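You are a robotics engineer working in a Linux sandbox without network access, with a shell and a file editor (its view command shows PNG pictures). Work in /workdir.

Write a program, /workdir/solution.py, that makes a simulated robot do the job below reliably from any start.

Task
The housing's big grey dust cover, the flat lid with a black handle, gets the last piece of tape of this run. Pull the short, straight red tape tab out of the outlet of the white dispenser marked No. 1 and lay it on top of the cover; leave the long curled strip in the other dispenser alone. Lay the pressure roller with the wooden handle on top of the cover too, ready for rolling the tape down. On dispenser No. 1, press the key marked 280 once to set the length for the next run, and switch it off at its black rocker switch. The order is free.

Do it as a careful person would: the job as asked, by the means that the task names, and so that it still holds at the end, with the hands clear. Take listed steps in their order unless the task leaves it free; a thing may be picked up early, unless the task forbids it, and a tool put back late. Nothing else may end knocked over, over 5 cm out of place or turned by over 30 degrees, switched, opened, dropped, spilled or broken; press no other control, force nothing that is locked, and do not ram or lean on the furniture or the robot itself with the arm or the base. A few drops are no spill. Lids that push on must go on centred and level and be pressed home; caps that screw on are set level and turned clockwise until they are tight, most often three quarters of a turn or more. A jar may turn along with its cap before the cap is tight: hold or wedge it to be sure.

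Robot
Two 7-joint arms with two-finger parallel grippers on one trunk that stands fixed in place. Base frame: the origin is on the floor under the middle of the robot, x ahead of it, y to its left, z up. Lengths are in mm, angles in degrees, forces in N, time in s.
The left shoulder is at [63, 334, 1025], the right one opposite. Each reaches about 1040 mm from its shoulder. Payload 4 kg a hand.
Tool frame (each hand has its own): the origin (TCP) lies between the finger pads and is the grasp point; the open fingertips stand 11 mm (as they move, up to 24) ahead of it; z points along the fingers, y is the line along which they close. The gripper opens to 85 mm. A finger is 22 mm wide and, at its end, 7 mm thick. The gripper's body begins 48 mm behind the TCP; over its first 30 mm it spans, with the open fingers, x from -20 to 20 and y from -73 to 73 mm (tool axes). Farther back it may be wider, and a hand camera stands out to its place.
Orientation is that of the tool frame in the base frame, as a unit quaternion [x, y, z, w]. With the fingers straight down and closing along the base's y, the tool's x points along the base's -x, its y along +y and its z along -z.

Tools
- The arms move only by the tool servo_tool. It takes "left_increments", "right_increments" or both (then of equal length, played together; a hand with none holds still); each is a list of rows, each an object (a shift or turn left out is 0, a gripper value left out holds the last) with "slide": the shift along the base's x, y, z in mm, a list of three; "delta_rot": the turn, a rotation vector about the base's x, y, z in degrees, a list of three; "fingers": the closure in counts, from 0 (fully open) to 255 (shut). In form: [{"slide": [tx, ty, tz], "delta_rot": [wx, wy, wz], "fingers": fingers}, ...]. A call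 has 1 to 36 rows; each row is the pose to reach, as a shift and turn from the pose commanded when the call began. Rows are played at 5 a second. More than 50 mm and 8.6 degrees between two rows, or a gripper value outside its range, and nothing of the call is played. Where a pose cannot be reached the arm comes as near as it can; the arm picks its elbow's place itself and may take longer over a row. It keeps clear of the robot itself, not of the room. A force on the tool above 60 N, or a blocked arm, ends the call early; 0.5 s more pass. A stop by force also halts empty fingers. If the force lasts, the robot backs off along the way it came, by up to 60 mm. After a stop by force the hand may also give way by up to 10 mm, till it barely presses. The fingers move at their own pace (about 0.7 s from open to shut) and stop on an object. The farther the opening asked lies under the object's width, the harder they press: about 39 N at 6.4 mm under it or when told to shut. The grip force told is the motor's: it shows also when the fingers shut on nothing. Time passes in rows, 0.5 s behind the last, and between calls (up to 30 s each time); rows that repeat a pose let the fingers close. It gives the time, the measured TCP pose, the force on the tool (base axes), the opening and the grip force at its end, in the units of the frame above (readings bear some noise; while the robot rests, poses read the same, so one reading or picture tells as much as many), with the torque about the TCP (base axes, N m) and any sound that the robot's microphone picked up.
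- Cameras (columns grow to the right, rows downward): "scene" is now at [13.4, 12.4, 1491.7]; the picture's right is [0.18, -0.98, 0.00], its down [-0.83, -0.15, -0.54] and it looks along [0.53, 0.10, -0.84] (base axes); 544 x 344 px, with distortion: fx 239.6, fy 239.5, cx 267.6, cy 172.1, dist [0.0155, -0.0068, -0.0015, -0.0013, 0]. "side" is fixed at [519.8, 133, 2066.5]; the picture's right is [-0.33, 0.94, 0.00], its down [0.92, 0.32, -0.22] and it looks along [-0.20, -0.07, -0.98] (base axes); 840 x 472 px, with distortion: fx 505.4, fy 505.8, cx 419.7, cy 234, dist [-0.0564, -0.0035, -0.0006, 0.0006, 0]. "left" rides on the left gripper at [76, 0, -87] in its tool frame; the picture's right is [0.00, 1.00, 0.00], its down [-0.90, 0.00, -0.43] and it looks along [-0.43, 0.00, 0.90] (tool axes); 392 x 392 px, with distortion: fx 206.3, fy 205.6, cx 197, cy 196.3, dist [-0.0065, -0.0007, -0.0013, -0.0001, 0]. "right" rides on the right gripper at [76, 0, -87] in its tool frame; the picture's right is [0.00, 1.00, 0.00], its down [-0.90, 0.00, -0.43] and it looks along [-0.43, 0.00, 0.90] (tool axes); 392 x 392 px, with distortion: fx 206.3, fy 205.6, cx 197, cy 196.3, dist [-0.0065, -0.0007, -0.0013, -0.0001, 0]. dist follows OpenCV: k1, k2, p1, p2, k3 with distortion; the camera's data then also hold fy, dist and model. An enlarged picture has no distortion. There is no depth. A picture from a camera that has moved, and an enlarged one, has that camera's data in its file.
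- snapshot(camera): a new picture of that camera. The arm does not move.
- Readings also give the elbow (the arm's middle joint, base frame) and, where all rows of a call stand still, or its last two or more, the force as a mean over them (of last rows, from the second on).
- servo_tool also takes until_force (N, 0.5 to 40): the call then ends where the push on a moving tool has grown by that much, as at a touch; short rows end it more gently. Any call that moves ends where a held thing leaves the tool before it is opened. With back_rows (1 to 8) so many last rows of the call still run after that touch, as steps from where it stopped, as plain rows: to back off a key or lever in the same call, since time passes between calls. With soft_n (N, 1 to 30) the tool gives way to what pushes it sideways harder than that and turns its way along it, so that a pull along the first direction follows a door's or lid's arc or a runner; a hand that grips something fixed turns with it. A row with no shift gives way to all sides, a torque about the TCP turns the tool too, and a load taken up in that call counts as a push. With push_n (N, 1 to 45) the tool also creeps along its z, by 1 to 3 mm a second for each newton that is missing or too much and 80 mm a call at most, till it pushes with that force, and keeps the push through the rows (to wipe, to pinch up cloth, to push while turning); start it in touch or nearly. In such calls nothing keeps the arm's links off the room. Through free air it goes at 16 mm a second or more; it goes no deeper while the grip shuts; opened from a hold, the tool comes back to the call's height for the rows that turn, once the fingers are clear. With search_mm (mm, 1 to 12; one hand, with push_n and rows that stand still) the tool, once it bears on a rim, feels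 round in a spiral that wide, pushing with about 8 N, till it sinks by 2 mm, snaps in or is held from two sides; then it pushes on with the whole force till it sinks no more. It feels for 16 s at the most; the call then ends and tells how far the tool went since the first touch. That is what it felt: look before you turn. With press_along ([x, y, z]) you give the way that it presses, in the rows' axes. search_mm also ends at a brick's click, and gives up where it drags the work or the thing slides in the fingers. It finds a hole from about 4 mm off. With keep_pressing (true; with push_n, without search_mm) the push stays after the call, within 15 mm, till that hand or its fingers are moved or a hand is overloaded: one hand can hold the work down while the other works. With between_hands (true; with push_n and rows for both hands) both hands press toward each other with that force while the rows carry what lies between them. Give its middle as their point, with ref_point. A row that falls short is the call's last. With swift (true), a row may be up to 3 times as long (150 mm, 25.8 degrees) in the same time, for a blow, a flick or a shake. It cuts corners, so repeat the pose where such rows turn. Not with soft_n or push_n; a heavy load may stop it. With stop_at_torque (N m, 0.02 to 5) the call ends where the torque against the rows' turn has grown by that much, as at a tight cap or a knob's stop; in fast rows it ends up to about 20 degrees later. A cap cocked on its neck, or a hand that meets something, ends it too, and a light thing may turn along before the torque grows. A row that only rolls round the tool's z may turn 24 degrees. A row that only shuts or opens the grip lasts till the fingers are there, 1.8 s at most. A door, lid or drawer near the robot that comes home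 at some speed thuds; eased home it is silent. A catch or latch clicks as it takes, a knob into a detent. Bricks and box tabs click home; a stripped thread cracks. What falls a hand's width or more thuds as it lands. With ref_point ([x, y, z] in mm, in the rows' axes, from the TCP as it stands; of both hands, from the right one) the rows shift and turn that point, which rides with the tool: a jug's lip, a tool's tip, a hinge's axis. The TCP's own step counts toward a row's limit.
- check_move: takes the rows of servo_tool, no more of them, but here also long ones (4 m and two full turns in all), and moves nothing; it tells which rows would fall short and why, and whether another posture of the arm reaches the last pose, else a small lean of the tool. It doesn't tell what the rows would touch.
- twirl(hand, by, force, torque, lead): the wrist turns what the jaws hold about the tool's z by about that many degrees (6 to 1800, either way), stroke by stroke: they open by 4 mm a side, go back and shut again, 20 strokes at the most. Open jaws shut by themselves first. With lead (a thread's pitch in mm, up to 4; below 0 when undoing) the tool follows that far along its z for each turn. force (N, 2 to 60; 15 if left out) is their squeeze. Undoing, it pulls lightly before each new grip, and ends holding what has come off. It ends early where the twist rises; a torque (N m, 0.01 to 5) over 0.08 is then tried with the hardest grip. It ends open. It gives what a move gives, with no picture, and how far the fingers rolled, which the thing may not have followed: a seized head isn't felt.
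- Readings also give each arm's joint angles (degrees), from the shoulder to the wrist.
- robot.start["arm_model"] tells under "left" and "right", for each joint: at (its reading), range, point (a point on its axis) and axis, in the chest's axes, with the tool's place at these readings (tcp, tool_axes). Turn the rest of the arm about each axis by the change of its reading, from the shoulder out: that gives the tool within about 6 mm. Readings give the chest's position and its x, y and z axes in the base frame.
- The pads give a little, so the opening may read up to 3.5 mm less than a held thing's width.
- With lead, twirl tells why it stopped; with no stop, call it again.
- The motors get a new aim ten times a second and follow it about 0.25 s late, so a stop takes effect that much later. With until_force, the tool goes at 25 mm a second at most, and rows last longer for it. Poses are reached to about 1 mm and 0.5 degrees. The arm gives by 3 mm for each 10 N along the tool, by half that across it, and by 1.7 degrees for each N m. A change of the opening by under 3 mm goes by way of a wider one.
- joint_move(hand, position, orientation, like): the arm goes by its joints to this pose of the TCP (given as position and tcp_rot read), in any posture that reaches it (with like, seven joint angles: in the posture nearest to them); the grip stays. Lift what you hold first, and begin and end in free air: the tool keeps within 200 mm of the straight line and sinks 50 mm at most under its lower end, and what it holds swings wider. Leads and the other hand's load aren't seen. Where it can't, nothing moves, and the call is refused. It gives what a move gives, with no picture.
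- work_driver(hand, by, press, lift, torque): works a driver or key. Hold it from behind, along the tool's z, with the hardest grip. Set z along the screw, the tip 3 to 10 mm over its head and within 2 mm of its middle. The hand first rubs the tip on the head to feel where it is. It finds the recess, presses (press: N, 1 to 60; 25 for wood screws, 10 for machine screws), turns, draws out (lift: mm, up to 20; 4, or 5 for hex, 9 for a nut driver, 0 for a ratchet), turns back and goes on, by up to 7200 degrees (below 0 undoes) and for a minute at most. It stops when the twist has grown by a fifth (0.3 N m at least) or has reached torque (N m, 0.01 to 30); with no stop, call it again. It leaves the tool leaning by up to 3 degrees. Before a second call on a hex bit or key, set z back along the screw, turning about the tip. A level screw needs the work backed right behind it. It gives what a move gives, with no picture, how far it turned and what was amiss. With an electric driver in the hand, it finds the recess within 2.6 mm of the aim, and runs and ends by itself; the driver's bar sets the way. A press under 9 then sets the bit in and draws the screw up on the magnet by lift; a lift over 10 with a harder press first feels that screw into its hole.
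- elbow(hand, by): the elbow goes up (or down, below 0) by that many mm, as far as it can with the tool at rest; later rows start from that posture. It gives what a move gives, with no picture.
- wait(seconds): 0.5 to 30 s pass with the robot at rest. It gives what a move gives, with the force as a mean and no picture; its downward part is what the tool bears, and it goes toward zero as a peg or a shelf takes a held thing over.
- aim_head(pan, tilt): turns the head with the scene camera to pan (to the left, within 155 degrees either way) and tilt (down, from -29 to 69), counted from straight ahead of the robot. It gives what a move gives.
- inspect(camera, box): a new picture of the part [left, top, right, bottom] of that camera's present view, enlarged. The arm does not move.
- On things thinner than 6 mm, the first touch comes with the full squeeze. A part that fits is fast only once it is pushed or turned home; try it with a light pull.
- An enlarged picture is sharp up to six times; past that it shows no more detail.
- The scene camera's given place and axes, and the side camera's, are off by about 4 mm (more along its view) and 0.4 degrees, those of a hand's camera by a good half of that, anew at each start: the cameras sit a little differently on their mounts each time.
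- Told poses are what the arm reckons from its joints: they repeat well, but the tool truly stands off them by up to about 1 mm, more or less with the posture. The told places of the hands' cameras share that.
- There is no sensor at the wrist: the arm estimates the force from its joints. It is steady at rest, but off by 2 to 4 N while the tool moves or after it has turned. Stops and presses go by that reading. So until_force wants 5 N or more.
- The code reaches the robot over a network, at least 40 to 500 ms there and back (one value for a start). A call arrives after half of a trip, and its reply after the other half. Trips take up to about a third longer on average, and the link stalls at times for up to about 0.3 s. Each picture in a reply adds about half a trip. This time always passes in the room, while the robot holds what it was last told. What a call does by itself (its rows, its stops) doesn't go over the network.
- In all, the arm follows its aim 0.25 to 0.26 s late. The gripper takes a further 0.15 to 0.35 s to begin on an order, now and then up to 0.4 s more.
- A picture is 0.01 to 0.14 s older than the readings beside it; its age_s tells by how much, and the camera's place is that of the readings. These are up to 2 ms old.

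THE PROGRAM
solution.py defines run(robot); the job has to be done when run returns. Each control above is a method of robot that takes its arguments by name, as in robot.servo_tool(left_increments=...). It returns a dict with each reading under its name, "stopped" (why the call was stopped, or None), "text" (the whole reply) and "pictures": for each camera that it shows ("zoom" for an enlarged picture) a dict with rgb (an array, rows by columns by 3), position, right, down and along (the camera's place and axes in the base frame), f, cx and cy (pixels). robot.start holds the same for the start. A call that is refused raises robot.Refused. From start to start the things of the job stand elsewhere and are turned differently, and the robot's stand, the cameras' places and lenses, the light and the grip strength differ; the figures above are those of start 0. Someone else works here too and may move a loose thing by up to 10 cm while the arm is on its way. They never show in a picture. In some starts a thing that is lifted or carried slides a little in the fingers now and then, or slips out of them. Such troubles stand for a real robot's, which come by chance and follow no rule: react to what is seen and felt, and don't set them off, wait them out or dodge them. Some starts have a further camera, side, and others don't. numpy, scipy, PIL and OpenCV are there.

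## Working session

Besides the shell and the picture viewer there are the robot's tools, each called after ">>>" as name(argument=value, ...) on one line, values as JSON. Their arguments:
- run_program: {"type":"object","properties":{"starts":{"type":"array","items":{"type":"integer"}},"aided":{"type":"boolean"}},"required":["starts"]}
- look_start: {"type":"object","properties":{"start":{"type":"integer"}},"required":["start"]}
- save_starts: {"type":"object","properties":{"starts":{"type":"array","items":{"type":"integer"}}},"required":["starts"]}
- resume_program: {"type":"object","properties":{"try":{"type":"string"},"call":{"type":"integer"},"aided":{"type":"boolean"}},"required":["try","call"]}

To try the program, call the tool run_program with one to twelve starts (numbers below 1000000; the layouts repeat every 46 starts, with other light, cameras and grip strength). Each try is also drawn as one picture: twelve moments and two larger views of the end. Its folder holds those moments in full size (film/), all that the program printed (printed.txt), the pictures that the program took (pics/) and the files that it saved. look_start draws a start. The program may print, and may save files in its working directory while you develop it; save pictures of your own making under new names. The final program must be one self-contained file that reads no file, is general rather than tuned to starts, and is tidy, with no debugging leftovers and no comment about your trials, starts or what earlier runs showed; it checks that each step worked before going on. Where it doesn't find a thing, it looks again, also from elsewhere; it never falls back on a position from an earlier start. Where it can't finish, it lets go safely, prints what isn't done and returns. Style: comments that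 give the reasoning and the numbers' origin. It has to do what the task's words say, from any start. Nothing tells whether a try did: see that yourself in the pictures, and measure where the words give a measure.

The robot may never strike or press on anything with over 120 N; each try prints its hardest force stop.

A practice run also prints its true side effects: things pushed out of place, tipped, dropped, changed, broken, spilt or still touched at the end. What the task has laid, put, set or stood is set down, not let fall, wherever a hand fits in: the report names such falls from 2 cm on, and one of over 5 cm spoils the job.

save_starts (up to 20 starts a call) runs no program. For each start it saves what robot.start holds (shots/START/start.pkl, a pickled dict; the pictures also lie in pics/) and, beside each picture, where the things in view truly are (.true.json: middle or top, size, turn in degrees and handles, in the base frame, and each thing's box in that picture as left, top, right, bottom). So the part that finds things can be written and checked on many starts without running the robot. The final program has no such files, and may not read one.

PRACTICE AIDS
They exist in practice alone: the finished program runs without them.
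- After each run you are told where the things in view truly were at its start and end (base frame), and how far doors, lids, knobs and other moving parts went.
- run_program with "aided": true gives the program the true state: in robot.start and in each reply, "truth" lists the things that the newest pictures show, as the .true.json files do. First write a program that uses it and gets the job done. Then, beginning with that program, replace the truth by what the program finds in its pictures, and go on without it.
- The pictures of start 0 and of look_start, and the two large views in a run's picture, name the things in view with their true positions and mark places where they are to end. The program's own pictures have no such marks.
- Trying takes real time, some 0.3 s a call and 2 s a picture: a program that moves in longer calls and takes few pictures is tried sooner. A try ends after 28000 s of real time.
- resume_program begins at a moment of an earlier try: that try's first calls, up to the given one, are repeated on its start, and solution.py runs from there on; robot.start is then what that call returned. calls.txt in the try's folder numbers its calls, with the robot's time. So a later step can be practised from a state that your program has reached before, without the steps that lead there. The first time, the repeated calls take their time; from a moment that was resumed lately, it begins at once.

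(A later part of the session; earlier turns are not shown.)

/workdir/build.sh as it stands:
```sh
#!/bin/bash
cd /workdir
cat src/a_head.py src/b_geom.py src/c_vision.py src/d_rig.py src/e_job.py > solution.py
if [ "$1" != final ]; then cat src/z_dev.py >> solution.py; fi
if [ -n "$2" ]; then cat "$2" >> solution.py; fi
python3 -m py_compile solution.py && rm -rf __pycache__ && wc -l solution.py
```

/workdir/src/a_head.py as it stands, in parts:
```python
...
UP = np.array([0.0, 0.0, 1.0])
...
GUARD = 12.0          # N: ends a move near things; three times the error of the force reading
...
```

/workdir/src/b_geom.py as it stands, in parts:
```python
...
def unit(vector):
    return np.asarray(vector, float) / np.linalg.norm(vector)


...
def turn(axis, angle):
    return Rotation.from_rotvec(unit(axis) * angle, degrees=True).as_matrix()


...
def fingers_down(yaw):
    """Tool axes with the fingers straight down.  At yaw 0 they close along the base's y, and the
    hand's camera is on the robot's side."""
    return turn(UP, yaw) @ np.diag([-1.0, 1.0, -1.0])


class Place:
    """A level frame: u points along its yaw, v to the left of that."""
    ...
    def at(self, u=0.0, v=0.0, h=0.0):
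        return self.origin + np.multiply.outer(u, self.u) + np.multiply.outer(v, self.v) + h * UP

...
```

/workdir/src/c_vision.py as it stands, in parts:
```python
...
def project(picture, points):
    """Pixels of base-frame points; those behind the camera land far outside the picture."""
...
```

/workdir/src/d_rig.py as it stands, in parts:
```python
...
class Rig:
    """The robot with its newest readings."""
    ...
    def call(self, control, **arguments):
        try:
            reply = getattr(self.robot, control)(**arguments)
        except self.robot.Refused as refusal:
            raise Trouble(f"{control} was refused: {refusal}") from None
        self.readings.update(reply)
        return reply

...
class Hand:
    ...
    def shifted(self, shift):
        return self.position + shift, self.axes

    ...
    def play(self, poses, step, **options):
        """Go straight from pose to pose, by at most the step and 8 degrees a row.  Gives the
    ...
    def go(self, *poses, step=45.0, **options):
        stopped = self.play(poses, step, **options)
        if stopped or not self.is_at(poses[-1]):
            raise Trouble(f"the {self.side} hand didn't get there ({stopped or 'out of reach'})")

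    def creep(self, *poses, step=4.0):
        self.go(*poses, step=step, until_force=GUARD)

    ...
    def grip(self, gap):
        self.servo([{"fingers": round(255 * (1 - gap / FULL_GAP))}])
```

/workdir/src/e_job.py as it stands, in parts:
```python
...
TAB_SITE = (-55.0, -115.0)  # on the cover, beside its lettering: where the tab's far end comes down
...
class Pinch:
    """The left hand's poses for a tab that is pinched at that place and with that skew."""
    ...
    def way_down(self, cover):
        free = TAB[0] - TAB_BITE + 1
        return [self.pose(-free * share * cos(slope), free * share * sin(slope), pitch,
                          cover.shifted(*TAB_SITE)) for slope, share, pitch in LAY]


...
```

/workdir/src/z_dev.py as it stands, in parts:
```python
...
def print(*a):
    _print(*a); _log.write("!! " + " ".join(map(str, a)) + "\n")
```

```bash
cd /workdir && cat > tools/lg.sh <<'EOF'
#!/bin/bash
# usage: lg.sh run [from-pattern]
sed -e 's/ el=\[[^]]*\]//' -e 's/ q=\[[^]]*\]//' -e 's/ uf=None//' -e 's/stopped in row \([0-9]*\) ([a-z ]*): the force on the tool changed.*/FORCESTOP \1/' runs/$1/log.txt | grep -av '^snapshot\|^inspect\|^aim\|>> read \|find_handles' | cut -c1-170
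EOF
chmod +x tools/lg.sh; tools/lg.sh 014_start14; for s in 2 9 16; do echo == $s; tools/lg.sh 014_start$s | grep -a ">> press\|moved_cover\|find_cover\|check\|find_tab\|laid"; done
```

```text
t=4.3 joint right n=0 p=[330.2, -420.0, 1200.3] F=[1.4, 0.6, -0.2] gap=85.1 gf=0.1  
t=6.4 joint left n=0 p=[329.7, 330.5, 1220.0] F=[0.7, 0.8, -3.5] gap=85.1 gf=0.0  
   >> find_dispensers -> [P([516.2, -255.3, 934.0],8.0),P([534.0, -396.2, 934.0],8.0)]
t=11.4 servo right n=9 p=[526.2, -330.3, 1056.9] F=[1.9, 1.2, 0.5] gap=85.1 gf=0.0  
   >> fit_panel -> P([513.2, -254.3, 933.6],7.5)
t=15.0 servo right n=12 p=[526.4, -329.8, 1057.3] F=[2.8, 0.5, 0.2] gap=85.1 gf=0.0  
t=18.4 servo right n=14 p=[503.1, -179.9, 1056.3] F=[3.0, 0.8, 2.1] gap=85.1 gf=0.1  
   >> fit_panel -> P([509.7, -254.6, 933.8],7.5)
t=21.9 servo right n=12 p=[503.1, -180.0, 1056.7] F=[4.7, 1.8, 2.1] gap=85.1 gf=0.0  
t=25.3 servo right n=14 p=[523.4, -329.6, 1056.5] F=[2.7, 1.5, 1.0] gap=85.1 gf=0.0  
   >> fit_panel -> P([513.1, -254.4, 933.8],7.5)
t=27.6 servo right n=1 p=[523.3, -329.4, 1056.5] F=[2.9, 1.4, 1.1] gap=0.0 gf=22.0  
t=29.5 servo right n=7 p=[498.2, -158.0, 1003.6] F=[1.4, 2.1, 1.0] gap=0.0 gf=22.0  
t=31.9 servo right n=9 uf=12.0 p=[499.0, -158.5, 967.2] F=[0.5, -0.5, 1.3] gap=0.0 gf=22.2  
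t=36.3 servo right n=27 uf=8.0 p=[498.5, -158.7, 984.1] F=[0.9, -1.3, -2.8] gap=0.0 gf=22.1  
   >> press -> [934.1,False]
   >> true_up -> None
t=38.3 servo right n=7 p=[522.0, -329.9, 1057.2] F=[1.6, -0.5, -0.8] gap=0.0 gf=21.4  
   >> fit_panel -> P([511.5, -254.5, 934.1],7.5)
   >> find_key -> 13.5
t=39.5 servo right n=1 p=[522.0, -329.7, 1057.2] F=[1.6, -0.8, -0.7] gap=0.0 gf=21.9  
t=41.0 servo right n=4 p=[525.0, -252.3, 1006.0] F=[1.0, -0.6, 0.2] gap=0.0 gf=21.6  
   >> fit_panel -> P([511.4, -253.6, 934.1],7.5)
t=43.9 servo right n=9 uf=12.0 p=[524.7, -253.1, 971.5] F=[-0.4, -0.7, -1.6] gap=0.0 gf=22.5  
t=49.0 servo right n=27 uf=8.0 p=[524.9, -252.7, 984.7] F=[0.0, 0.6, 0.2] gap=0.0 gf=22.1  click
   >> press -> [934.7,True]
t=50.8 servo right n=5 p=[521.4, -330.3, 1058.1] F=[0.1, 0.5, -0.2] gap=0.0 gf=21.8  
   >> fit_panel -> P([511.5, -254.4, 934.1],7.5)
   >> display_is_lit -> True
t=51.9 servo right n=1 p=[521.4, -330.0, 1057.8] F=[-0.2, 0.7, 0.1] gap=0.0 gf=21.8  
t=53.5 servo right n=4 p=[468.3, -259.4, 1013.3] F=[0.1, -0.3, -0.6] gap=0.0 gf=22.2  
   >> fit_panel -> P([510.7, -253.7, 934.1],7.5)
t=56.3 servo right n=9 uf=12.0 p=[468.7, -260.2, 978.0] F=[-0.3, 0.8, 0.8] gap=0.0 gf=21.2  
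t=61.4 servo right n=27 uf=8.0 p=[468.8, -260.9, 990.6] F=[-0.3, 0.9, -1.6] gap=0.0 gf=21.9  click
   >> press -> [940.6,True]
t=63.0 servo right n=5 p=[521.1, -329.9, 1056.8] F=[0.9, -0.1, -0.7] gap=0.0 gf=22.3  
   >> fit_panel -> P([511.5, -254.5, 934.1],7.5)
   >> display_is_lit -> False
t=67.8 joint right n=0 p=[329.8, -420.6, 1200.3] F=[-0.4, 0.6, -2.8] gap=0.0 gf=21.5  
   >> find_cover -> P([622.7, 348.0, 783.1],-0.5)
   >> find_roller -> P([538.8, -59.0, 792.1],177.8)
t=72.7 servo left n=1 p=[330.1, 329.9, 1219.7] F=[0.3, 2.7, -3.4] gap=44.4 gf=0.1  
t=76.2 servo left n=14 p=[520.9, -58.0, 998.4] F=[0.1, 0.3, -1.5] gap=44.4 gf=0.0  
   >> find_roller -> P([534.3, -59.3, 792.1],177.7)
t=77.2 servo left n=1 p=[515.9, -58.8, 997.7] F=[-0.7, 0.5, -2.4] gap=44.4 gf=0.1  
t=82.2 servo left n=22 uf=12.0 p=[516.7, -58.7, 888.1] F=[-1.0, 0.4, 1.1] gap=44.4 gf=0.0  
t=84.0 servo left n=6 uf=12.0 p=[515.4, -58.0, 857.5] F=[-0.2, 0.5, -1.0] gap=44.4 gf=0.0  
t=87.4 servo left n=13 uf=12.0 p=[517.2, -59.5, 808.7] F=[-0.5, -2.1, 1.7] gap=44.4 gf=0.1  
t=89.3 servo left n=1 p=[517.2, -59.3, 808.8] F=[-0.4, -1.1, 1.3] gap=23.7 gf=28.0  
t=91.6 servo left n=8 uf=12.0 p=[517.0, -59.4, 837.6] F=[0.1, 0.2, -3.1] gap=23.7 gf=27.9  
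t=94.6 servo left n=12 p=[629.5, 126.5, 836.7] F=[2.6, 1.7, -4.9] gap=23.7 gf=27.9  
   >> find_cover -> P([622.3, 326.7, 783.1],0.0)
   >> moved_cover -> P([622.3, 326.7, 783.1],0.0)
t=97.5 servo left n=2 p=[631.5, 105.3, 837.1] F=[2.2, 0.8, -4.5] gap=23.7 gf=27.5  
   >> find_cover -> P([622.2, 326.7, 783.1],-0.5)
   >> moved_cover -> None
t=102.3 servo left n=16 uf=6 p=[632.3, 104.9, 813.7] F=[-0.5, -0.2, 2.6] gap=23.7 gf=28.2 FORCESTOP 14
t=103.5 servo left n=1 p=[632.3, 104.9, 813.6] F=[-0.8, -0.4, 1.9] gap=44.4 gf=0.1  
t=106.0 servo left n=6 p=[632.5, 104.7, 1049.0] F=[0.7, -0.9, 1.4] gap=44.4 gf=0.0  
t=109.8 joint left n=0 p=[330.0, 329.8, 1220.2] F=[0.6, -0.7, 2.4] gap=44.4 gf=0.1  
   >> find_cover -> P([622.7, 348.1, 783.1],0.0)
   >> find_roller -> P([656.5, 113.9, 792.1],-155.3)
   >> find_cover -> P([622.7, 348.1, 783.1],0.0)
t=116.9 servo right n=9 p=[453.3, -307.4, 1057.4] F=[-0.8, 0.1, -1.7] gap=0.0 gf=22.1  
   >> fit_panel -> P([510.8, -254.4, 934.1],7.5)
   >> find_tab_tip -> P([383.4, -213.1, 860.1],7.5)
t=122.0 joint right n=0 p=[330.6, -419.7, 1199.6] F=[-0.6, 0.1, -1.6] gap=0.0 gf=22.3  
t=123.2 servo left n=1 p=[329.9, 329.8, 1220.1] F=[2.0, -0.2, 0.2] gap=35.1 gf=0.0  
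t=130.3 joint left n=0 p=[390.4, -201.5, 1093.8] F=[-0.3, 0.9, -0.4] gap=35.1 gf=0.1  
check: every row is in reach
t=132.0 servo left n=5 p=[353.2, -205.9, 995.9] F=[-1.7, 0.8, 1.9] gap=35.1 gf=0.0  
t=137.0 servo left n=22 uf=12.0 p=[351.8, -206.1, 890.1] F=[-1.3, 1.0, 0.4] gap=35.1 gf=0.1  
t=139.1 servo left n=7 uf=12.0 p=[352.7, -205.3, 858.1] F=[0.9, -0.6, -1.2] gap=35.1 gf=0.2  
t=141.5 servo right n=9 p=[452.5, -307.8, 1056.8] F=[-0.2, 0.5, -0.3] gap=0.0 gf=22.0  
   >> fit_panel -> P([510.5, -254.5, 934.1],7.5)
   >> find_tab_tip -> P([382.6, -213.2, 860.1],7.5)
t=143.8 servo left n=6 uf=12.0 p=[373.4, -204.0, 858.5] F=[-0.4, 0.8, 1.2] gap=35.1 gf=0.1  
t=145.2 servo left n=1 p=[373.3, -204.0, 858.4] F=[-0.3, 0.8, 0.9] gap=1.1 gf=28.2  
t=150.2 servo left n=22 uf=12.0 p=[391.8, -200.7, 903.3] F=[1.3, 1.1, -0.9] gap=1.1 gf=27.9  
t=155.2 servo left n=22 uf=12.0 p=[363.7, -203.9, 943.3] F=[0.5, 0.0, -0.8] gap=1.1 gf=27.6  
t=159.7 joint right n=0 p=[329.8, -419.9, 1199.9] F=[-1.3, 1.4, -1.5] gap=0.0 gf=21.4  
t=164.8 servo left n=22 p=[560.6, 123.4, 990.0] F=[0.6, -1.0, 0.6] gap=1.1 gf=27.9  
t=166.7 servo left n=6 p=[538.0, 246.9, 921.2] F=[1.1, -0.5, 1.3] gap=1.1 gf=27.8  
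   >> find_cover -> P([622.3, 335.7, 783.1],0.0)
   >> moved_cover -> None
t=169.4 servo left n=2 p=[537.7, 245.8, 894.7] F=[0.0, -1.2, 1.1] gap=1.1 gf=28.0  
t=172.6 servo left n=13 uf=12.0 p=[537.1, 245.8, 845.2] F=[1.2, 1.3, 0.5] gap=1.1 gf=27.8  
t=176.4 servo left n=16 uf=12.0 p=[521.4, 246.9, 809.9] F=[2.6, 0.5, -2.6] gap=1.1 gf=28.0  
t=178.1 servo left n=1 p=[521.3, 246.7, 810.0] F=[2.7, 0.5, -2.5] gap=10.4 gf=0.1  
t=179.2 servo left n=1 p=[521.3, 246.8, 810.1] F=[2.3, 0.7, -2.3] gap=20.0 gf=0.0  
t=180.3 servo left n=1 p=[521.3, 246.8, 810.2] F=[2.1, 1.2, -2.2] gap=30.0 gf=0.1  
t=181.5 servo left n=1 p=[521.3, 246.8, 810.2] F=[2.1, 1.0, -2.1] gap=45.1 gf=0.0  
t=186.1 servo left n=20 p=[505.9, 246.8, 870.0] F=[1.6, -0.1, -2.2] gap=45.1 gf=0.1  
t=187.5 servo left n=1 p=[505.9, 246.8, 870.0] F=[1.3, 0.1, -2.5] gap=1.1 gf=27.9  
!! While trying to lay the tab on the cover: the tab has stayed on the fingers.
t=189.8 servo left n=5 p=[506.1, 246.0, 1049.5] F=[0.9, 1.4, -2.1] gap=1.1 gf=27.4  
t=195.6 joint left n=0 p=[330.3, 330.4, 1219.3] F=[-0.7, -1.3, -3.8] gap=1.1 gf=27.3  
   >> find_cover -> P([622.7, 348.1, 783.1],0.0)
!! While trying to lay the tab on the cover: joint_move was refused: it found no way there; nothing moved.
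   >> find_cover -> P([622.7, 348.1, 783.1],0.0)
!! While trying to lay the tab on the cover: joint_move was refused: it found no way there; nothing moved.
   >> find_cover -> P([622.7, 348.1, 783.1],0.0)
!! While trying to lay the tab on the cover: joint_move was refused: it found no way there; nothing moved.
   >> find_cover -> P([622.7, 348.1, 783.1],0.0)
   >> find_roller -> P([656.6, 113.7, 792.1],-155.6)
!! Not done: lay the tab on the cover.
== 2
   >> press -> [934.7,False]
   >> press -> [935.4,True]
   >> press -> [940.5,True]
   >> find_cover -> P([524.7, 422.1, 783.7],1.5)
   >> find_cover -> P([518.8, 418.7, 783.7],1.0)
   >> moved_cover -> None
   >> find_cover -> P([524.7, 422.1, 783.7],1.5)
   >> find_cover -> P([524.7, 422.1, 783.7],1.5)
   >> find_tab_tip -> P([283.5, -214.2, 860.7],7.6)
check: every row is in reach
   >> find_tab_tip -> P([283.4, -214.0, 860.7],7.6)
   >> find_cover -> P([518.8, 421.9, 783.7],1.5)
   >> moved_cover -> None
   >> find_cover -> P([524.7, 425.1, 783.7],1.5)
   >> find_laid_tab -> P([442.5, 317.7, 783.7],-176.9)
   >> find_cover -> P([524.7, 425.1, 783.7],1.5)
== 9
   >> press -> [934.3,False]
   >> press -> [936.0,True]
   >> press -> [940.4,True]
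   >> find_cover -> P([572.2, 351.8, 783.3],0.5)
   >> find_cover -> P([570.5, 313.7, 783.3],-0.5)
   >> moved_cover -> P([570.5, 313.7, 783.3],-0.5)
   >> find_cover -> P([573.5, 313.7, 783.3],-0.5)
   >> moved_cover -> None
   >> find_cover -> P([572.2, 351.8, 783.3],0.5)
   >> find_cover -> P([572.2, 351.8, 783.3],0.5)
   >> find_tab_tip -> P([332.7, -213.0, 860.3],7.5)
check: every row is in reach
   >> find_tab_tip -> P([332.8, -213.1, 860.3],7.5)
   >> find_cover -> P([571.8, 340.8, 783.3],0.5)
   >> moved_cover -> None
   >> find_cover -> P([571.7, 352.8, 783.3],0.5)
   >> find_laid_tab -> P([485.8, 241.7, 783.3],-176.7)
   >> find_cover -> P([572.2, 351.8, 783.3],0.5)
== 16
   >> press -> [934.8,False]
   >> press -> [935.8,True]
   >> press -> [940.5,True]
   >> find_cover -> P([477.6, 342.0, 783.8],6.5)
   >> find_cover -> P([484.5, 276.3, 783.8],6.0)
   >> moved_cover -> P([484.5, 276.3, 783.8],6.0)
   >> find_cover -> P([481.4, 303.2, 783.8],6.5)
   >> moved_cover -> P([481.4, 303.2, 783.8],6.5)
   >> find_cover -> P([480.5, 300.4, 783.8],5.0)
   >> moved_cover -> None
   >> find_cover -> P([480.5, 342.3, 783.8],6.5)
   >> find_cover -> P([477.6, 342.0, 783.8],6.5)
   >> find_tab_tip -> P([281.9, -262.2, 860.8],7.8)
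check: every row is in reach
   >> find_tab_tip -> P([282.0, -262.2, 860.8],7.8)
   >> find_cover -> P([478.6, 333.1, 783.8],6.5)
   >> moved_cover -> None
   >> find_cover -> P([477.6, 342.0, 783.8],6.5)
   >> find_laid_tab -> P([398.5, 219.2, 783.8],-168.7)
   >> find_cover -> P([477.6, 342.0, 783.8],6.5)
```

View /workdir/runs/014_start14/film.png

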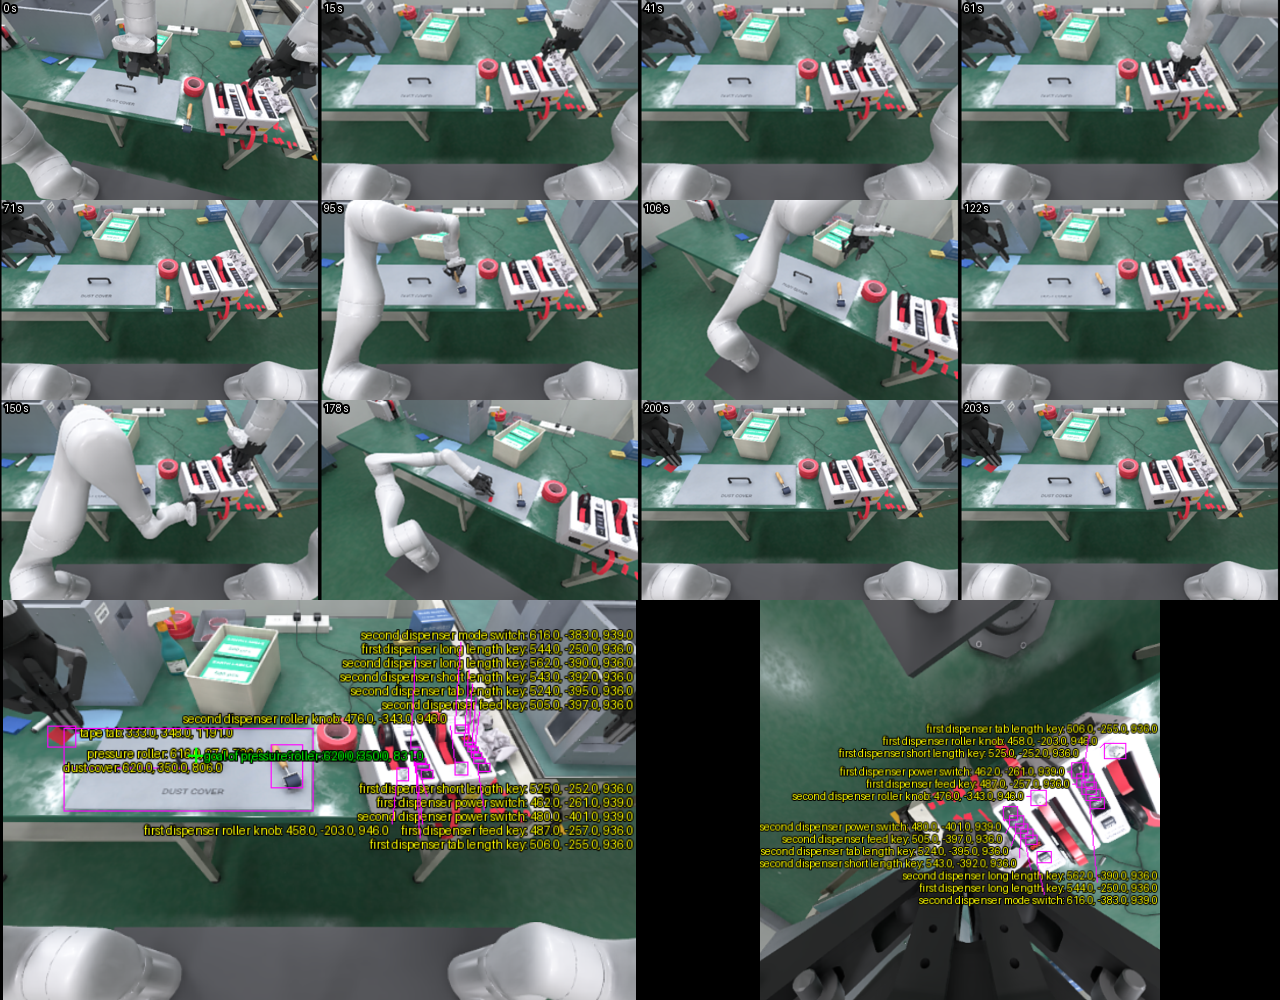

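```bash
cd /workdir && grep -n "16[4-9]\.[0-9] s\|17[0-9]\.[0-9] s" runs/014_start14/calls.txt; cat > exp/e10.py <<'EOF'
def run(robot):
    rig=Rig.__new__(Rig); rig.robot=robot; rig.readings=dict(robot.start)
    class H(Hand):
        def __init__(s,rig,side): s.rig=rig; s.side=side; s.eye_error=np.zeros(3); s.eye=np.array([76,0,-87.])
    rig.left,rig.right=H(rig,'left'),H(rig,'right'); hand=rig.left
    cover=Place([622.7,348.1,783.1],0); pinch=Pinch(None,55); site=cover.shifted(*TAB_SITE)
    z=unit([0,0.55,-0.83]); y=np.array([-1.,0,0]); Ro=np.column_stack([np.cross(y,z),y,z])
    rig.right.go((np.array([450,-150,1150.]),turn(UP,-45)@fingers_down(0)),(np.array([520,30,1100.]),Ro),(np.array([530,120,880.]),Ro))
    C=rig.look('right')
    def look(tag):
        r=rig.call('inspect',camera='right',box=BOX)
        t=[x for x in r['truth'] if x['name']=='tape tab']
        print(tag,t and (t[0]['own_corners'],t[0]['lies_open']),hand.position,hand.gap)
    c=project(C,site.at(-30,0,15)); BOX=[int(c[0]-45),int(c[1]-45),int(c[0]+45),int(c[1]+45)]
    look('start')
    first,*rest=pinch.way_down(cover)
    hand.creep(first); look('first')
    for p in rest: hand.play([p],3.0,until_force=GUARD); look('lay')
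    for gap in (10,20,30,45): hand.grip(gap); look(gap)
    hand.play([hand.shifted(-15*cover.u)],4.0); look('back')
    hand.play([hand.shifted(10*UP)],4.0); look('up')
    hand.play([hand.shifted(10*UP)],4.0); look('up')
    hand.play([hand.shifted(20*UP)],4.0); look('up')
EOF
./build.sh final exp/e10.py
```

```text
93:93 164.8 s servo_tool
94:94 166.7 s servo_tool
95:95 168.1 s aim_head
96:96 168.2 s snapshot
97:97 169.4 s servo_tool
98:98 172.6 s servo_tool
99:99 176.4 s servo_tool
100:100 178.1 s servo_tool
101:101 179.2 s servo_tool
967 solution.py
```

```bash
cd /workdir && ls && cat build.sh && cat exp/e10.py && cat src/e_job.py
```

```text
build.sh
exp
pics
runs
shots
solution.py
src
start0
tmp
tools
#!/bin/bash
cd /workdir
cat src/a_head.py src/b_geom.py src/c_vision.py src/d_rig.py src/e_job.py > solution.py
if [ "$1" != final ]; then cat src/z_dev.py >> solution.py; fi
if [ -n "$2" ]; then cat "$2" >> solution.py; fi
python3 -m py_compile solution.py && rm -rf __pycache__ && wc -l solution.py
def run(robot):
    rig=Rig.__new__(Rig); rig.robot=robot; rig.readings=dict(robot.start)
    class H(Hand):
        def __init__(s,rig,side): s.rig=rig; s.side=side; s.eye_error=np.zeros(3); s.eye=np.array([76,0,-87.])
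    rig.left,rig.right=H(rig,'left'),H(rig,'right'); hand=rig.left
    cover=Place([622.7,348.1,783.1],0); pinch=Pinch(None,55); site=cover.shifted(*TAB_SITE)
    z=unit([0,0.55,-0.83]); y=np.array([-1.,0,0]); Ro=np.column_stack([np.cross(y,z),y,z])
    rig.right.go((np.array([450,-150,1150.]),turn(UP,-45)@fingers_down(0)),(np.array([520,30,1100.]),Ro),(np.array([530,120,880.]),Ro))
    C=rig.look('right')
    def look(tag):
        r=rig.call('inspect',camera='right',box=BOX)
        t=[x for x in r['truth'] if x['name']=='tape tab']
        print(tag,t and (t[0]['own_corners'],t[0]['lies_open']),hand.position,hand.gap)
    c=project(C,site.at(-30,0,15)); BOX=[int(c[0]-45),int(c[1]-45),int(c[0]+45),int(c[1]+45)]
    look('start')
    first,*rest=pinch.way_down(cover)
    hand.creep(first); look('first')
    for p in rest: hand.play([p],3.0,until_force=GUARD); look('lay')
    for gap in (10,20,30,45): hand.grip(gap); look(gap)
    hand.play([hand.shifted(-15*cover.u)],4.0); look('back')
    hand.play([hand.shifted(10*UP)],4.0); look('up')
    hand.play([hand.shifted(10*UP)],4.0); look('up')
    hand.play([hand.shifted(20*UP)],4.0); look('up')
# ------------------------------------------------------------------------------------- the job

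ATTEMPTS = 4
HEAD_VIEWS = ((0, 56), (30, 54), (-30, 54), (0, 40))  # pan and tilt
CLEARANCE = 270.0      # TCP over the bench in transit: the tips pass 60 over the tallest tape roll
VIEW_HEIGHT = 210.0    # the right camera over the deck, which keeps that hand at the clearance
PRESS_FORCE = 8.0      # N: a key or the rocker needs about 3, and the reading may be off by 4

ROLLER_GAP = 44.0      # 10 to spare on each side of the handle, and still narrow beside the dispenser
ROLLER_GRASP_U = 18.0  # on the handle, but towards the heavier head
ROLLER_LIFT = 28.0     # well over the cover's edge, and no real fall if the roller slips
ROLLER_SITE = (-10.0, -230.0)  # on the cover: between its handle and its nearer end

# The tab is pinched flat, one pad above and one below.  There is no room for the arm straight in
# front of the outlet, so the fingers come in askew, from the left, and pinch with a corner.
TAB_SKEWS = (55, 50, 60, 45, 65)
TAB_GAP = 35.0
TAB_BITE = 13.0        # of the tab's tip in the pads: a firm hold with little glue on the lower one
TAPE_FELT = 0.4        # the shut fingers read 0 when empty and about 1.1 on the tape
TAB_POSTURE = [80, 35, 0, 115, -45, -45, 80]  # the elbow up, clear of the bench and the pole
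TAB_SITE = (-55.0, -115.0)  # on the cover, beside its lettering: where the tab's far end comes down
# A straight pull shears the glue on the shelf and drags the whole dispenser along, so the tab is
# peeled: its tip swings up round the shelf's edge and follows the line of parting inwards.  These
# are (u, height, pitch) of the pinch.
PEEL = ((0.3, 3.4, 9), (1.1, 6.8, 18), (2.5, 10.2, 27), (4.5, 13.6, 36), (7, 17, 45),
        (14, 34, 45), (9, 50, 45), (-15, 70, 45))
# The hanging end is set on the cover and the pinch swings down round it, glue side first, with
# more slack the more of it lies flat.  These are (slope, share of the free length, pitch).
LAY = ((66, 1.0, 60), (55, 0.97, 65), (40, 0.95, 70), (25, 0.93, 75), (15, 0.915, 80), (8, 0.91, 80))


class Pinch:
    """The left hand's poses for a tab that is pinched at that place and with that skew."""

    def __init__(self, place, skew):
        self.place, self.skew = place, skew

    def pose(self, u, h, pitch, place=None):
        """The pads' corner at u, h, the tape along u, and its free end dipped by the pitch."""
        place = place or self.place
        along = cos(self.skew) * place.u - sin(self.skew) * place.v
        axes = turn(place.v, pitch) @ np.column_stack([np.cross(-UP, along), -UP, along])
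        return place.at(u, 0, h) - axes @ PAD_CORNER, axes

    def stage(self):
        """High over the outlet, where the arm can take its posture in free air."""
        return self.pose(10, 220, 45)

    def way_in(self):
        """Down past the tab's tip with 9 mm to spare, from where it slides between the pads."""
        return [self.pose(-TAB_BITE - 9, h, pitch) for h, pitch in ((130, 20), (50, 0), (0, 0))]

    def way_out(self):
        return [self.pose(*knot) for knot in PEEL]

    def way_over(self, cover):
        """Over the deck to the cover, on a bow that keeps the wrist away from the shoulder."""
        start, end = self.pose(0, 170, 60), self.pose(-20, 120, 60, cover.shifted(*TAB_SITE))
        return [start, (np.append((start[0] + end[0])[:2] / 2 + (120, 0), start[0][2]), end[1]), end]

    def way_down(self, cover):
        free = TAB[0] - TAB_BITE + 1
        return [self.pose(-free * share * cos(slope), free * share * sin(slope), pitch,
                          cover.shifted(*TAB_SITE)) for slope, share, pitch in LAY]


class Job:
    def __init__(self, robot):
        self.rig = Rig(robot)
        self.left, self.right = self.rig.left, self.rig.right
        self.bench, self.bench_felt = USUAL_BENCH, False
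        self.dispenser = None
        self.roller_set_down = self.tab_let_go = False
        self.pinch = None  # set while the left hand holds the peeled tab

    # ---- Looking about.

    @property
    def clear_z(self):
        return self.bench + CLEARANCE

    def park(self):
        self.right.park(self.clear_z)
        self.left.park(self.clear_z)

    def views(self):
        """Pictures of the bench for as long as they are wanted: from the head, turned this way
        and that, and then from each hand, held high over its half."""
        self.park()
        for pan, tilt in HEAD_VIEWS:
            self.rig.call("aim_head", pan=pan, tilt=tilt)
            yield self.rig.look("scene")
        for hand, y in ((self.left, 230), (self.right, -200)):
            hand.travel((np.array([510, y, hand.rest[0][2]]), hand.rest[1]), self.clear_z)
            yield self.rig.look(hand.side)
            self.park()

    def search(self, name, find):
        for picture in self.views():
            place = find(picture)
            if place:
                return place
        raise Trouble(f"{name} is nowhere to be seen")

    def search_cover(self):
        return self.search("the cover", lambda picture: find_cover(picture, self.bench + COVER_THICK))

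    def search_roller(self):
        ahead = Place((500, 100, self.bench + HANDLE[1] / 2), 0)
        return self.search("the roller", lambda picture: find_roller(picture, ahead, 750, 2.5))

    def moved_cover(self, cover):
        """The cover's new place if it has been moved while the hand was on its way, else None."""
        self.rig.call("aim_head", pan=HEAD_VIEWS[1][0], tilt=HEAD_VIEWS[1][1])
        seen = find_cover(self.rig.look("scene"), cover.origin[2])
        return seen if seen and not seen.near(cover, 20, 5) else None

    # ---- Finding dispenser No. 1.

    def measure(self, guess):
        """A dispenser's place, seen with the right camera from where it is, with the picture and
        an enlarged one of the panel."""
        picture = self.rig.look("right")
        score, place = max((match(picture, whiteness(picture), PANEL_PATTERN, guess.at(h=h), 45, 1.5,
                                  guess.yaw + np.arange(-12, 13, 2), 20)[0]
                            for h in ([0] if self.bench_felt else range(-24, 25, 8))),
                           key=lambda item: item[0])
        if score < 0.65:
            raise Trouble("the dispenser isn't where it was")
        close = self.rig.zoom(picture, place, PANEL[0] / 2 + 12, PANEL[1] / 2 + 8)
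        return fit_panel(close, place, self.bench_felt), picture, close

    def sight(self, guess, u=0.0, v=0.0, yaw=-90.0):
        """The same from straight over that point of it."""
        axes = fingers_down(guess.yaw + yaw)
        self.right.travel((guess.at(u, v, VIEW_HEIGHT) - axes @ self.right.eye, axes), self.clear_z)
        return self.measure(guess)

    def find_number_one(self):
        """Read the dispensers' labels, from the left on, till one says No. 1."""
        for view in self.views():
            for rough in sorted(find_dispensers(view, self.bench + DECK), key=lambda p: -p.origin[1]):
                try:
                    place, picture, _ = self.sight(rough)
                except Trouble:
                    continue
                digit = place.shifted(*NUMBER_UV)
                label = self.rig.zoom(picture, digit, 15, 15)
                scores = read(label, 255 - whiteness(label), digit, NUMBER_FIGURES, ("1", "2"))
                if scores["1"] > max(scores["2"], 0.55):
                    return place
            self.park()
        raise Trouble("dispenser No. 1 is nowhere to be seen")

    def true_up(self):
        """The right camera sits some 3 mm off its told place.  Sights with the hand turned half
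        round err opposite ways, so the truth lies midway; the deck's height is felt."""
        hand, sights = self.right, []
        for yaw in (-270, -90):
            hand.go((hand.position, fingers_down(self.dispenser.yaw - 180)))  # the way the wrist turns
            sights.append(self.sight(self.dispenser, yaw=yaw)[0])
        turned, seen = sights
        if not turned.near(seen, 16, 3):
            raise Trouble("the dispenser has been moved")
        self.dispenser = Place((seen.origin + turned.origin) / 2, seen.yaw)
        hand.eye_error += hand.axes.T @ (seen.origin - self.dispenser.origin)
        deck_z, _ = self.press(*BARE_UV, 0.0)
        if deck_z is None or abs(deck_z - self.dispenser.origin[2]) > 7:
            raise Trouble("the deck wasn't felt where it was seen")
        hand.eye_error += hand.axes.T @ UP * (self.dispenser.origin[2] - deck_z)
        self.dispenser = self.dispenser.at_height(deck_z)
        self.bench, self.bench_felt = deck_z - DECK, True

    def sight_number_one(self, u=0.0, v=0.0):
        """A fresh look at No. 1, which is searched for first unless its place is known."""
        self.dispenser = self.dispenser or self.find_number_one()
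        try:
            if not self.bench_felt:
                self.true_up()
            self.dispenser, picture, close = self.sight(self.dispenser, u, v)
        except Trouble:
            self.dispenser = None
            raise
        return picture, close

    # ---- The controls.

    def press(self, u, v, top):
        """Press straight down on the deck with the shut fingers and let go in the same call, so
        that a key isn't held or made to chatter.  The fingers close along u: their 14 mm fit
        between the neighbouring keys.  Gives the height at which the tips met the force (or None)
        and whether something clicked."""
        hand, axes = self.right, fingers_down(self.dispenser.yaw - 90)
        hand.grip(SHUT)
        hand.travel((self.dispenser.at(u, v, top + TIP + 45), axes), self.clear_z)
        if v == 0 and not self.measure(self.dispenser)[0].near(self.dispenser, 3.5, 2):
            raise Trouble("the dispenser has been moved")
        hand.creep((self.dispenser.at(u, v, top + TIP + 10), axes))
        depth = 26  # 10 of air, 7 of doubt about the height, and the give of the key and the arm
        rows = [{"slide": [0, 0, -row]} for row in range(1, depth + 1)] + [{"slide": [0, 0, 0]}]
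        reply = self.rig.call("servo_tool", right_increments=rows, until_force=PRESS_FORCE, back_rows=1)
        touch_z = hand.position[2] - depth - TIP if "a touch in row" in reply["text"] else None
        return touch_z, "click" in str(reply.get("heard"))

    def set_length(self):
        """The display doesn't answer the key.  Its click tells that it took, and so does a touch
        at the end of its travel; only without either is it safe to press again."""
        for u, v in ((0, 0), (-40, 25), (40, -25)):  # from elsewhere, a gleam lies elsewhere
            _, close = self.sight_number_one(u, v)
            key_u = find_key(close, self.dispenser, "280")
            if key_u is not None:
                break
        else:
            raise Trouble("the keys can't be read")
        touch_z, clicked = self.press(key_u, 0, KEY_TOP)
        bottom = self.dispenser.at(h=KEY_TOP - KEY_TRAVEL)[2]
        if not (clicked or touch_z is not None and touch_z < bottom + KEY_TRAVEL / 2):
            raise Trouble("the key didn't go down")

    def is_on(self):
        _, close = self.sight_number_one()
        return display_is_lit(close, self.dispenser)

    def switch_off(self):
        if self.is_on():
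            self.press(ROCKER_OFF_U, 0, ROCKER_TOP)
            if self.is_on():
                raise Trouble("the display is still lit")

    # ---- The roller.

    @property
    def holds_roller(self):
        return abs(self.left.gap - HANDLE[1]) < 6

    @staticmethod
    def roller_pose(roller, height):
        """The fingers straddle the handle, their tips 4 mm over the bench at height 0.  Of the two
        yaws that do so, the left wrist can reach the one between -30 and 150."""
        return (roller.at(ROLLER_GRASP_U, 0, TIP + 4 - HANDLE[1] / 2 + height),
                fingers_down(wrap(roller.yaw - 60, 180) + 60))

    def pick_roller(self, roller):
        hand = self.left
        hand.grip(ROLLER_GAP)
        for _ in range(ATTEMPTS):
            hand.travel(self.roller_pose(roller, 190), self.clear_z)
            roller = find_roller(self.rig.look("left"), roller, 220, 1.0)
            if not roller:
                raise Trouble("the roller isn't where it was")
            hand.go(self.roller_pose(roller, 190))
            hand.creep(self.roller_pose(roller, 50), step=5)
            # From here the gripper may hide the wheel, but the handle tells if it still lies there.
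            if any(handle.near(roller, 12, 8)
                   for handle in find_handles(self.rig.look("left"), roller, 100, 1.0)):
                hand.creep(self.roller_pose(roller, 0))
                hand.grip(SHUT)
                if not self.holds_roller:
                    raise Trouble("the fingers missed the roller's handle")
                return roller
        raise Trouble("the roller doesn't stay where it is")

    def set_down(self):
        """Lower the roller till it bears, and let go.  If it hangs askew, one end meets the force
        early: then the hand goes on down and levels it.  Tells whether it was held to the last."""
        hand, level = self.left, self.bench + COVER_THICK + TIP + 4
        for _ in range(3):
            hand.play([hand.shifted((level - 6 - hand.position[2]) * UP)], 2.0, until_force=6)
            if hand.position[2] < level + 5:
                break
        held = self.holds_roller
        hand.grip(ROLLER_GAP)
        return held

    def move_roller(self):
        hand, cover = self.left, self.search_cover()
        roller = self.pick_roller(self.search_roller())
        middle = hand.axes.T @ (roller.at(np.mean(ROLLER_U)) - hand.position)
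        hand.creep(hand.shifted(ROLLER_LIFT * UP))
        while cover:
            axes = fingers_down(cover.yaw + 25)  # keeps the last joint off its limit over the cover
            end = np.append((cover.at(*ROLLER_SITE) - axes @ middle)[:2], hand.position[2])
            # Mostly sideways at first, and unturned, to get clear of what stands behind the roller.
            u, v, _ = cover.local(end) - cover.local(hand.position)
            hand.go(hand.shifted(u / 4 * cover.u + v / 2 * cover.v), (end, axes), step=20)
            cover = self.moved_cover(cover)
        if not self.set_down():
            raise Trouble("the roller has slipped")

    def roller_is_laid(self):
        return on_cover(self.search_cover(), self.search_roller().at(np.array(ROLLER_U)))

    def lay_roller(self):
        if not (self.roller_set_down and self.roller_is_laid()):
            self.roller_set_down = False
            self.move_roller()
            self.roller_set_down = True
            if not self.roller_is_laid():
                raise Trouble("the roller doesn't lie on the cover")

    # ---- The tab.

    def sight_tab(self):
        """The place at which to pinch the tab, or None.  From over the deck's front edge the right
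        camera sees both the panel and the outlet."""
        picture, _ = self.sight_number_one(-65, 30)
        outlet = self.dispenser.shifted(SHELF_U - TAB[0] / 2, OUTLET_V, SHELF_H)
        tip = find_tab_tip(self.rig.zoom(picture, outlet, 45, 45), self.dispenser)
        # The tip droops a little, and the pads reach less far to the right of their corner.
        return tip and tip.shifted(TAB_BITE, -2, -1.5)

    def pull_tab(self, cover):
        hand, place = self.left, self.sight_tab()
        if not place:
            raise Trouble("no short, straight tab stands out of the outlet")
        self.park()
        hand.grip(TAB_GAP)
        hand.swing(Pinch(place, TAB_SKEWS[0]).stage(), TAB_POSTURE)
        for pinch in (Pinch(place, skew) for skew in TAB_SKEWS):
            if hand.can_reach([*pinch.way_in(), pinch.pose(0, 0, 0), *pinch.way_out(),
                               *pinch.way_over(cover), *pinch.way_down(cover)]):
                break
        else:
            raise Trouble("the tab is out of reach")
        high, *low = pinch.way_in()
        hand.go(high, step=25)
        hand.creep(*low, step=5)
        try:
            pinch.place = self.sight_tab()
            if not (pinch.place and pinch.place.near(place, 6, 4)):
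                raise Trouble("the tab has been moved")
            hand.creep(pinch.pose(0, 0, 0))
            hand.grip(SHUT)
            if hand.gap < TAPE_FELT:
                raise Trouble("the fingers missed the tab")
            hand.creep(*pinch.way_out(), step=2.5)
            if hand.gap < TAPE_FELT:
                raise Trouble("the tab didn't come away in the fingers")
        except Trouble:
            hand.grip(TAB_GAP)
            hand.play([hand.shifted(-25 * place.u)], 4.0)
            raise
        self.pinch = pinch
        self.right.park(self.clear_z)

    def put_tab(self, cover):
        hand = self.left
        hand.go(*self.pinch.way_over(cover), step=25)
        cover = self.moved_cover(cover) or cover
        first, *rest = self.pinch.way_down(cover)
        hand.go((first[0] + 50 * UP, first[1]), step=25)
        hand.creep(first)
        hand.play(rest, 3.0, until_force=GUARD)
        # The lower pad sticks to the glue: opened by degrees, it peels off without lifting the tab.
        for gap in (10, 20, 30, 45):
            hand.grip(gap)
        hand.play([hand.shifted(-15 * cover.u), hand.shifted(-15 * cover.u + 60 * UP)], 4.0)
        hand.grip(SHUT)
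        if hand.gap >= TAPE_FELT:
            raise Trouble("the tab has stayed on the fingers")
        self.pinch, self.tab_let_go = None, True

    def lay_tab(self):
        if not self.tab_let_go:
            cover = self.search_cover()
            if self.pinch and self.left.gap >= TAPE_FELT:
                self.left.swing(self.pinch.stage(), TAB_POSTURE)
            else:
                self.pull_tab(cover)
            self.put_tab(cover)
        cover = self.search_cover()
        site = cover.shifted(TAB_SITE[0] - TAB[0] / 2, TAB_SITE[1])
        self.search("the tab on the cover",
                    lambda picture: find_laid_tab(self.rig.zoom(picture, site, 120, 120), cover))

    # ---- The whole.

    def withdraw(self):
        """Set down the roller if it is held, and take both hands out of the way."""
        try:
            if self.holds_roller:
                self.set_down()
            self.park()
        except Trouble as trouble:
            print(f"While withdrawing: {trouble}.")

    def attempt(self, name, step):
        for _ in range(ATTEMPTS):
            try:
                step()
                return True
            except Trouble as trouble:
                print(f"While trying to {name}: {trouble}.")
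                self.withdraw()
        return False


def run(robot):
    job = Job(robot)
    # The key only works while the dispenser is on.  The roller is checked once more at the end,
    # since the hand with the tab passes close to it.
    steps = [("press the key 280", job.set_length),
             ("switch the dispenser off", job.switch_off),
             ("lay the roller on the cover", job.lay_roller),
             ("lay the tab on the cover", job.lay_tab),
             ("lay the roller on the cover", job.lay_roller)]
    done = {name: job.attempt(name, step) for name, step in steps}
    job.withdraw()
    missing = [name for name in done if not done[name]]
    print(f"Not done: {'; '.join(missing)}." if missing else "All done.")
```

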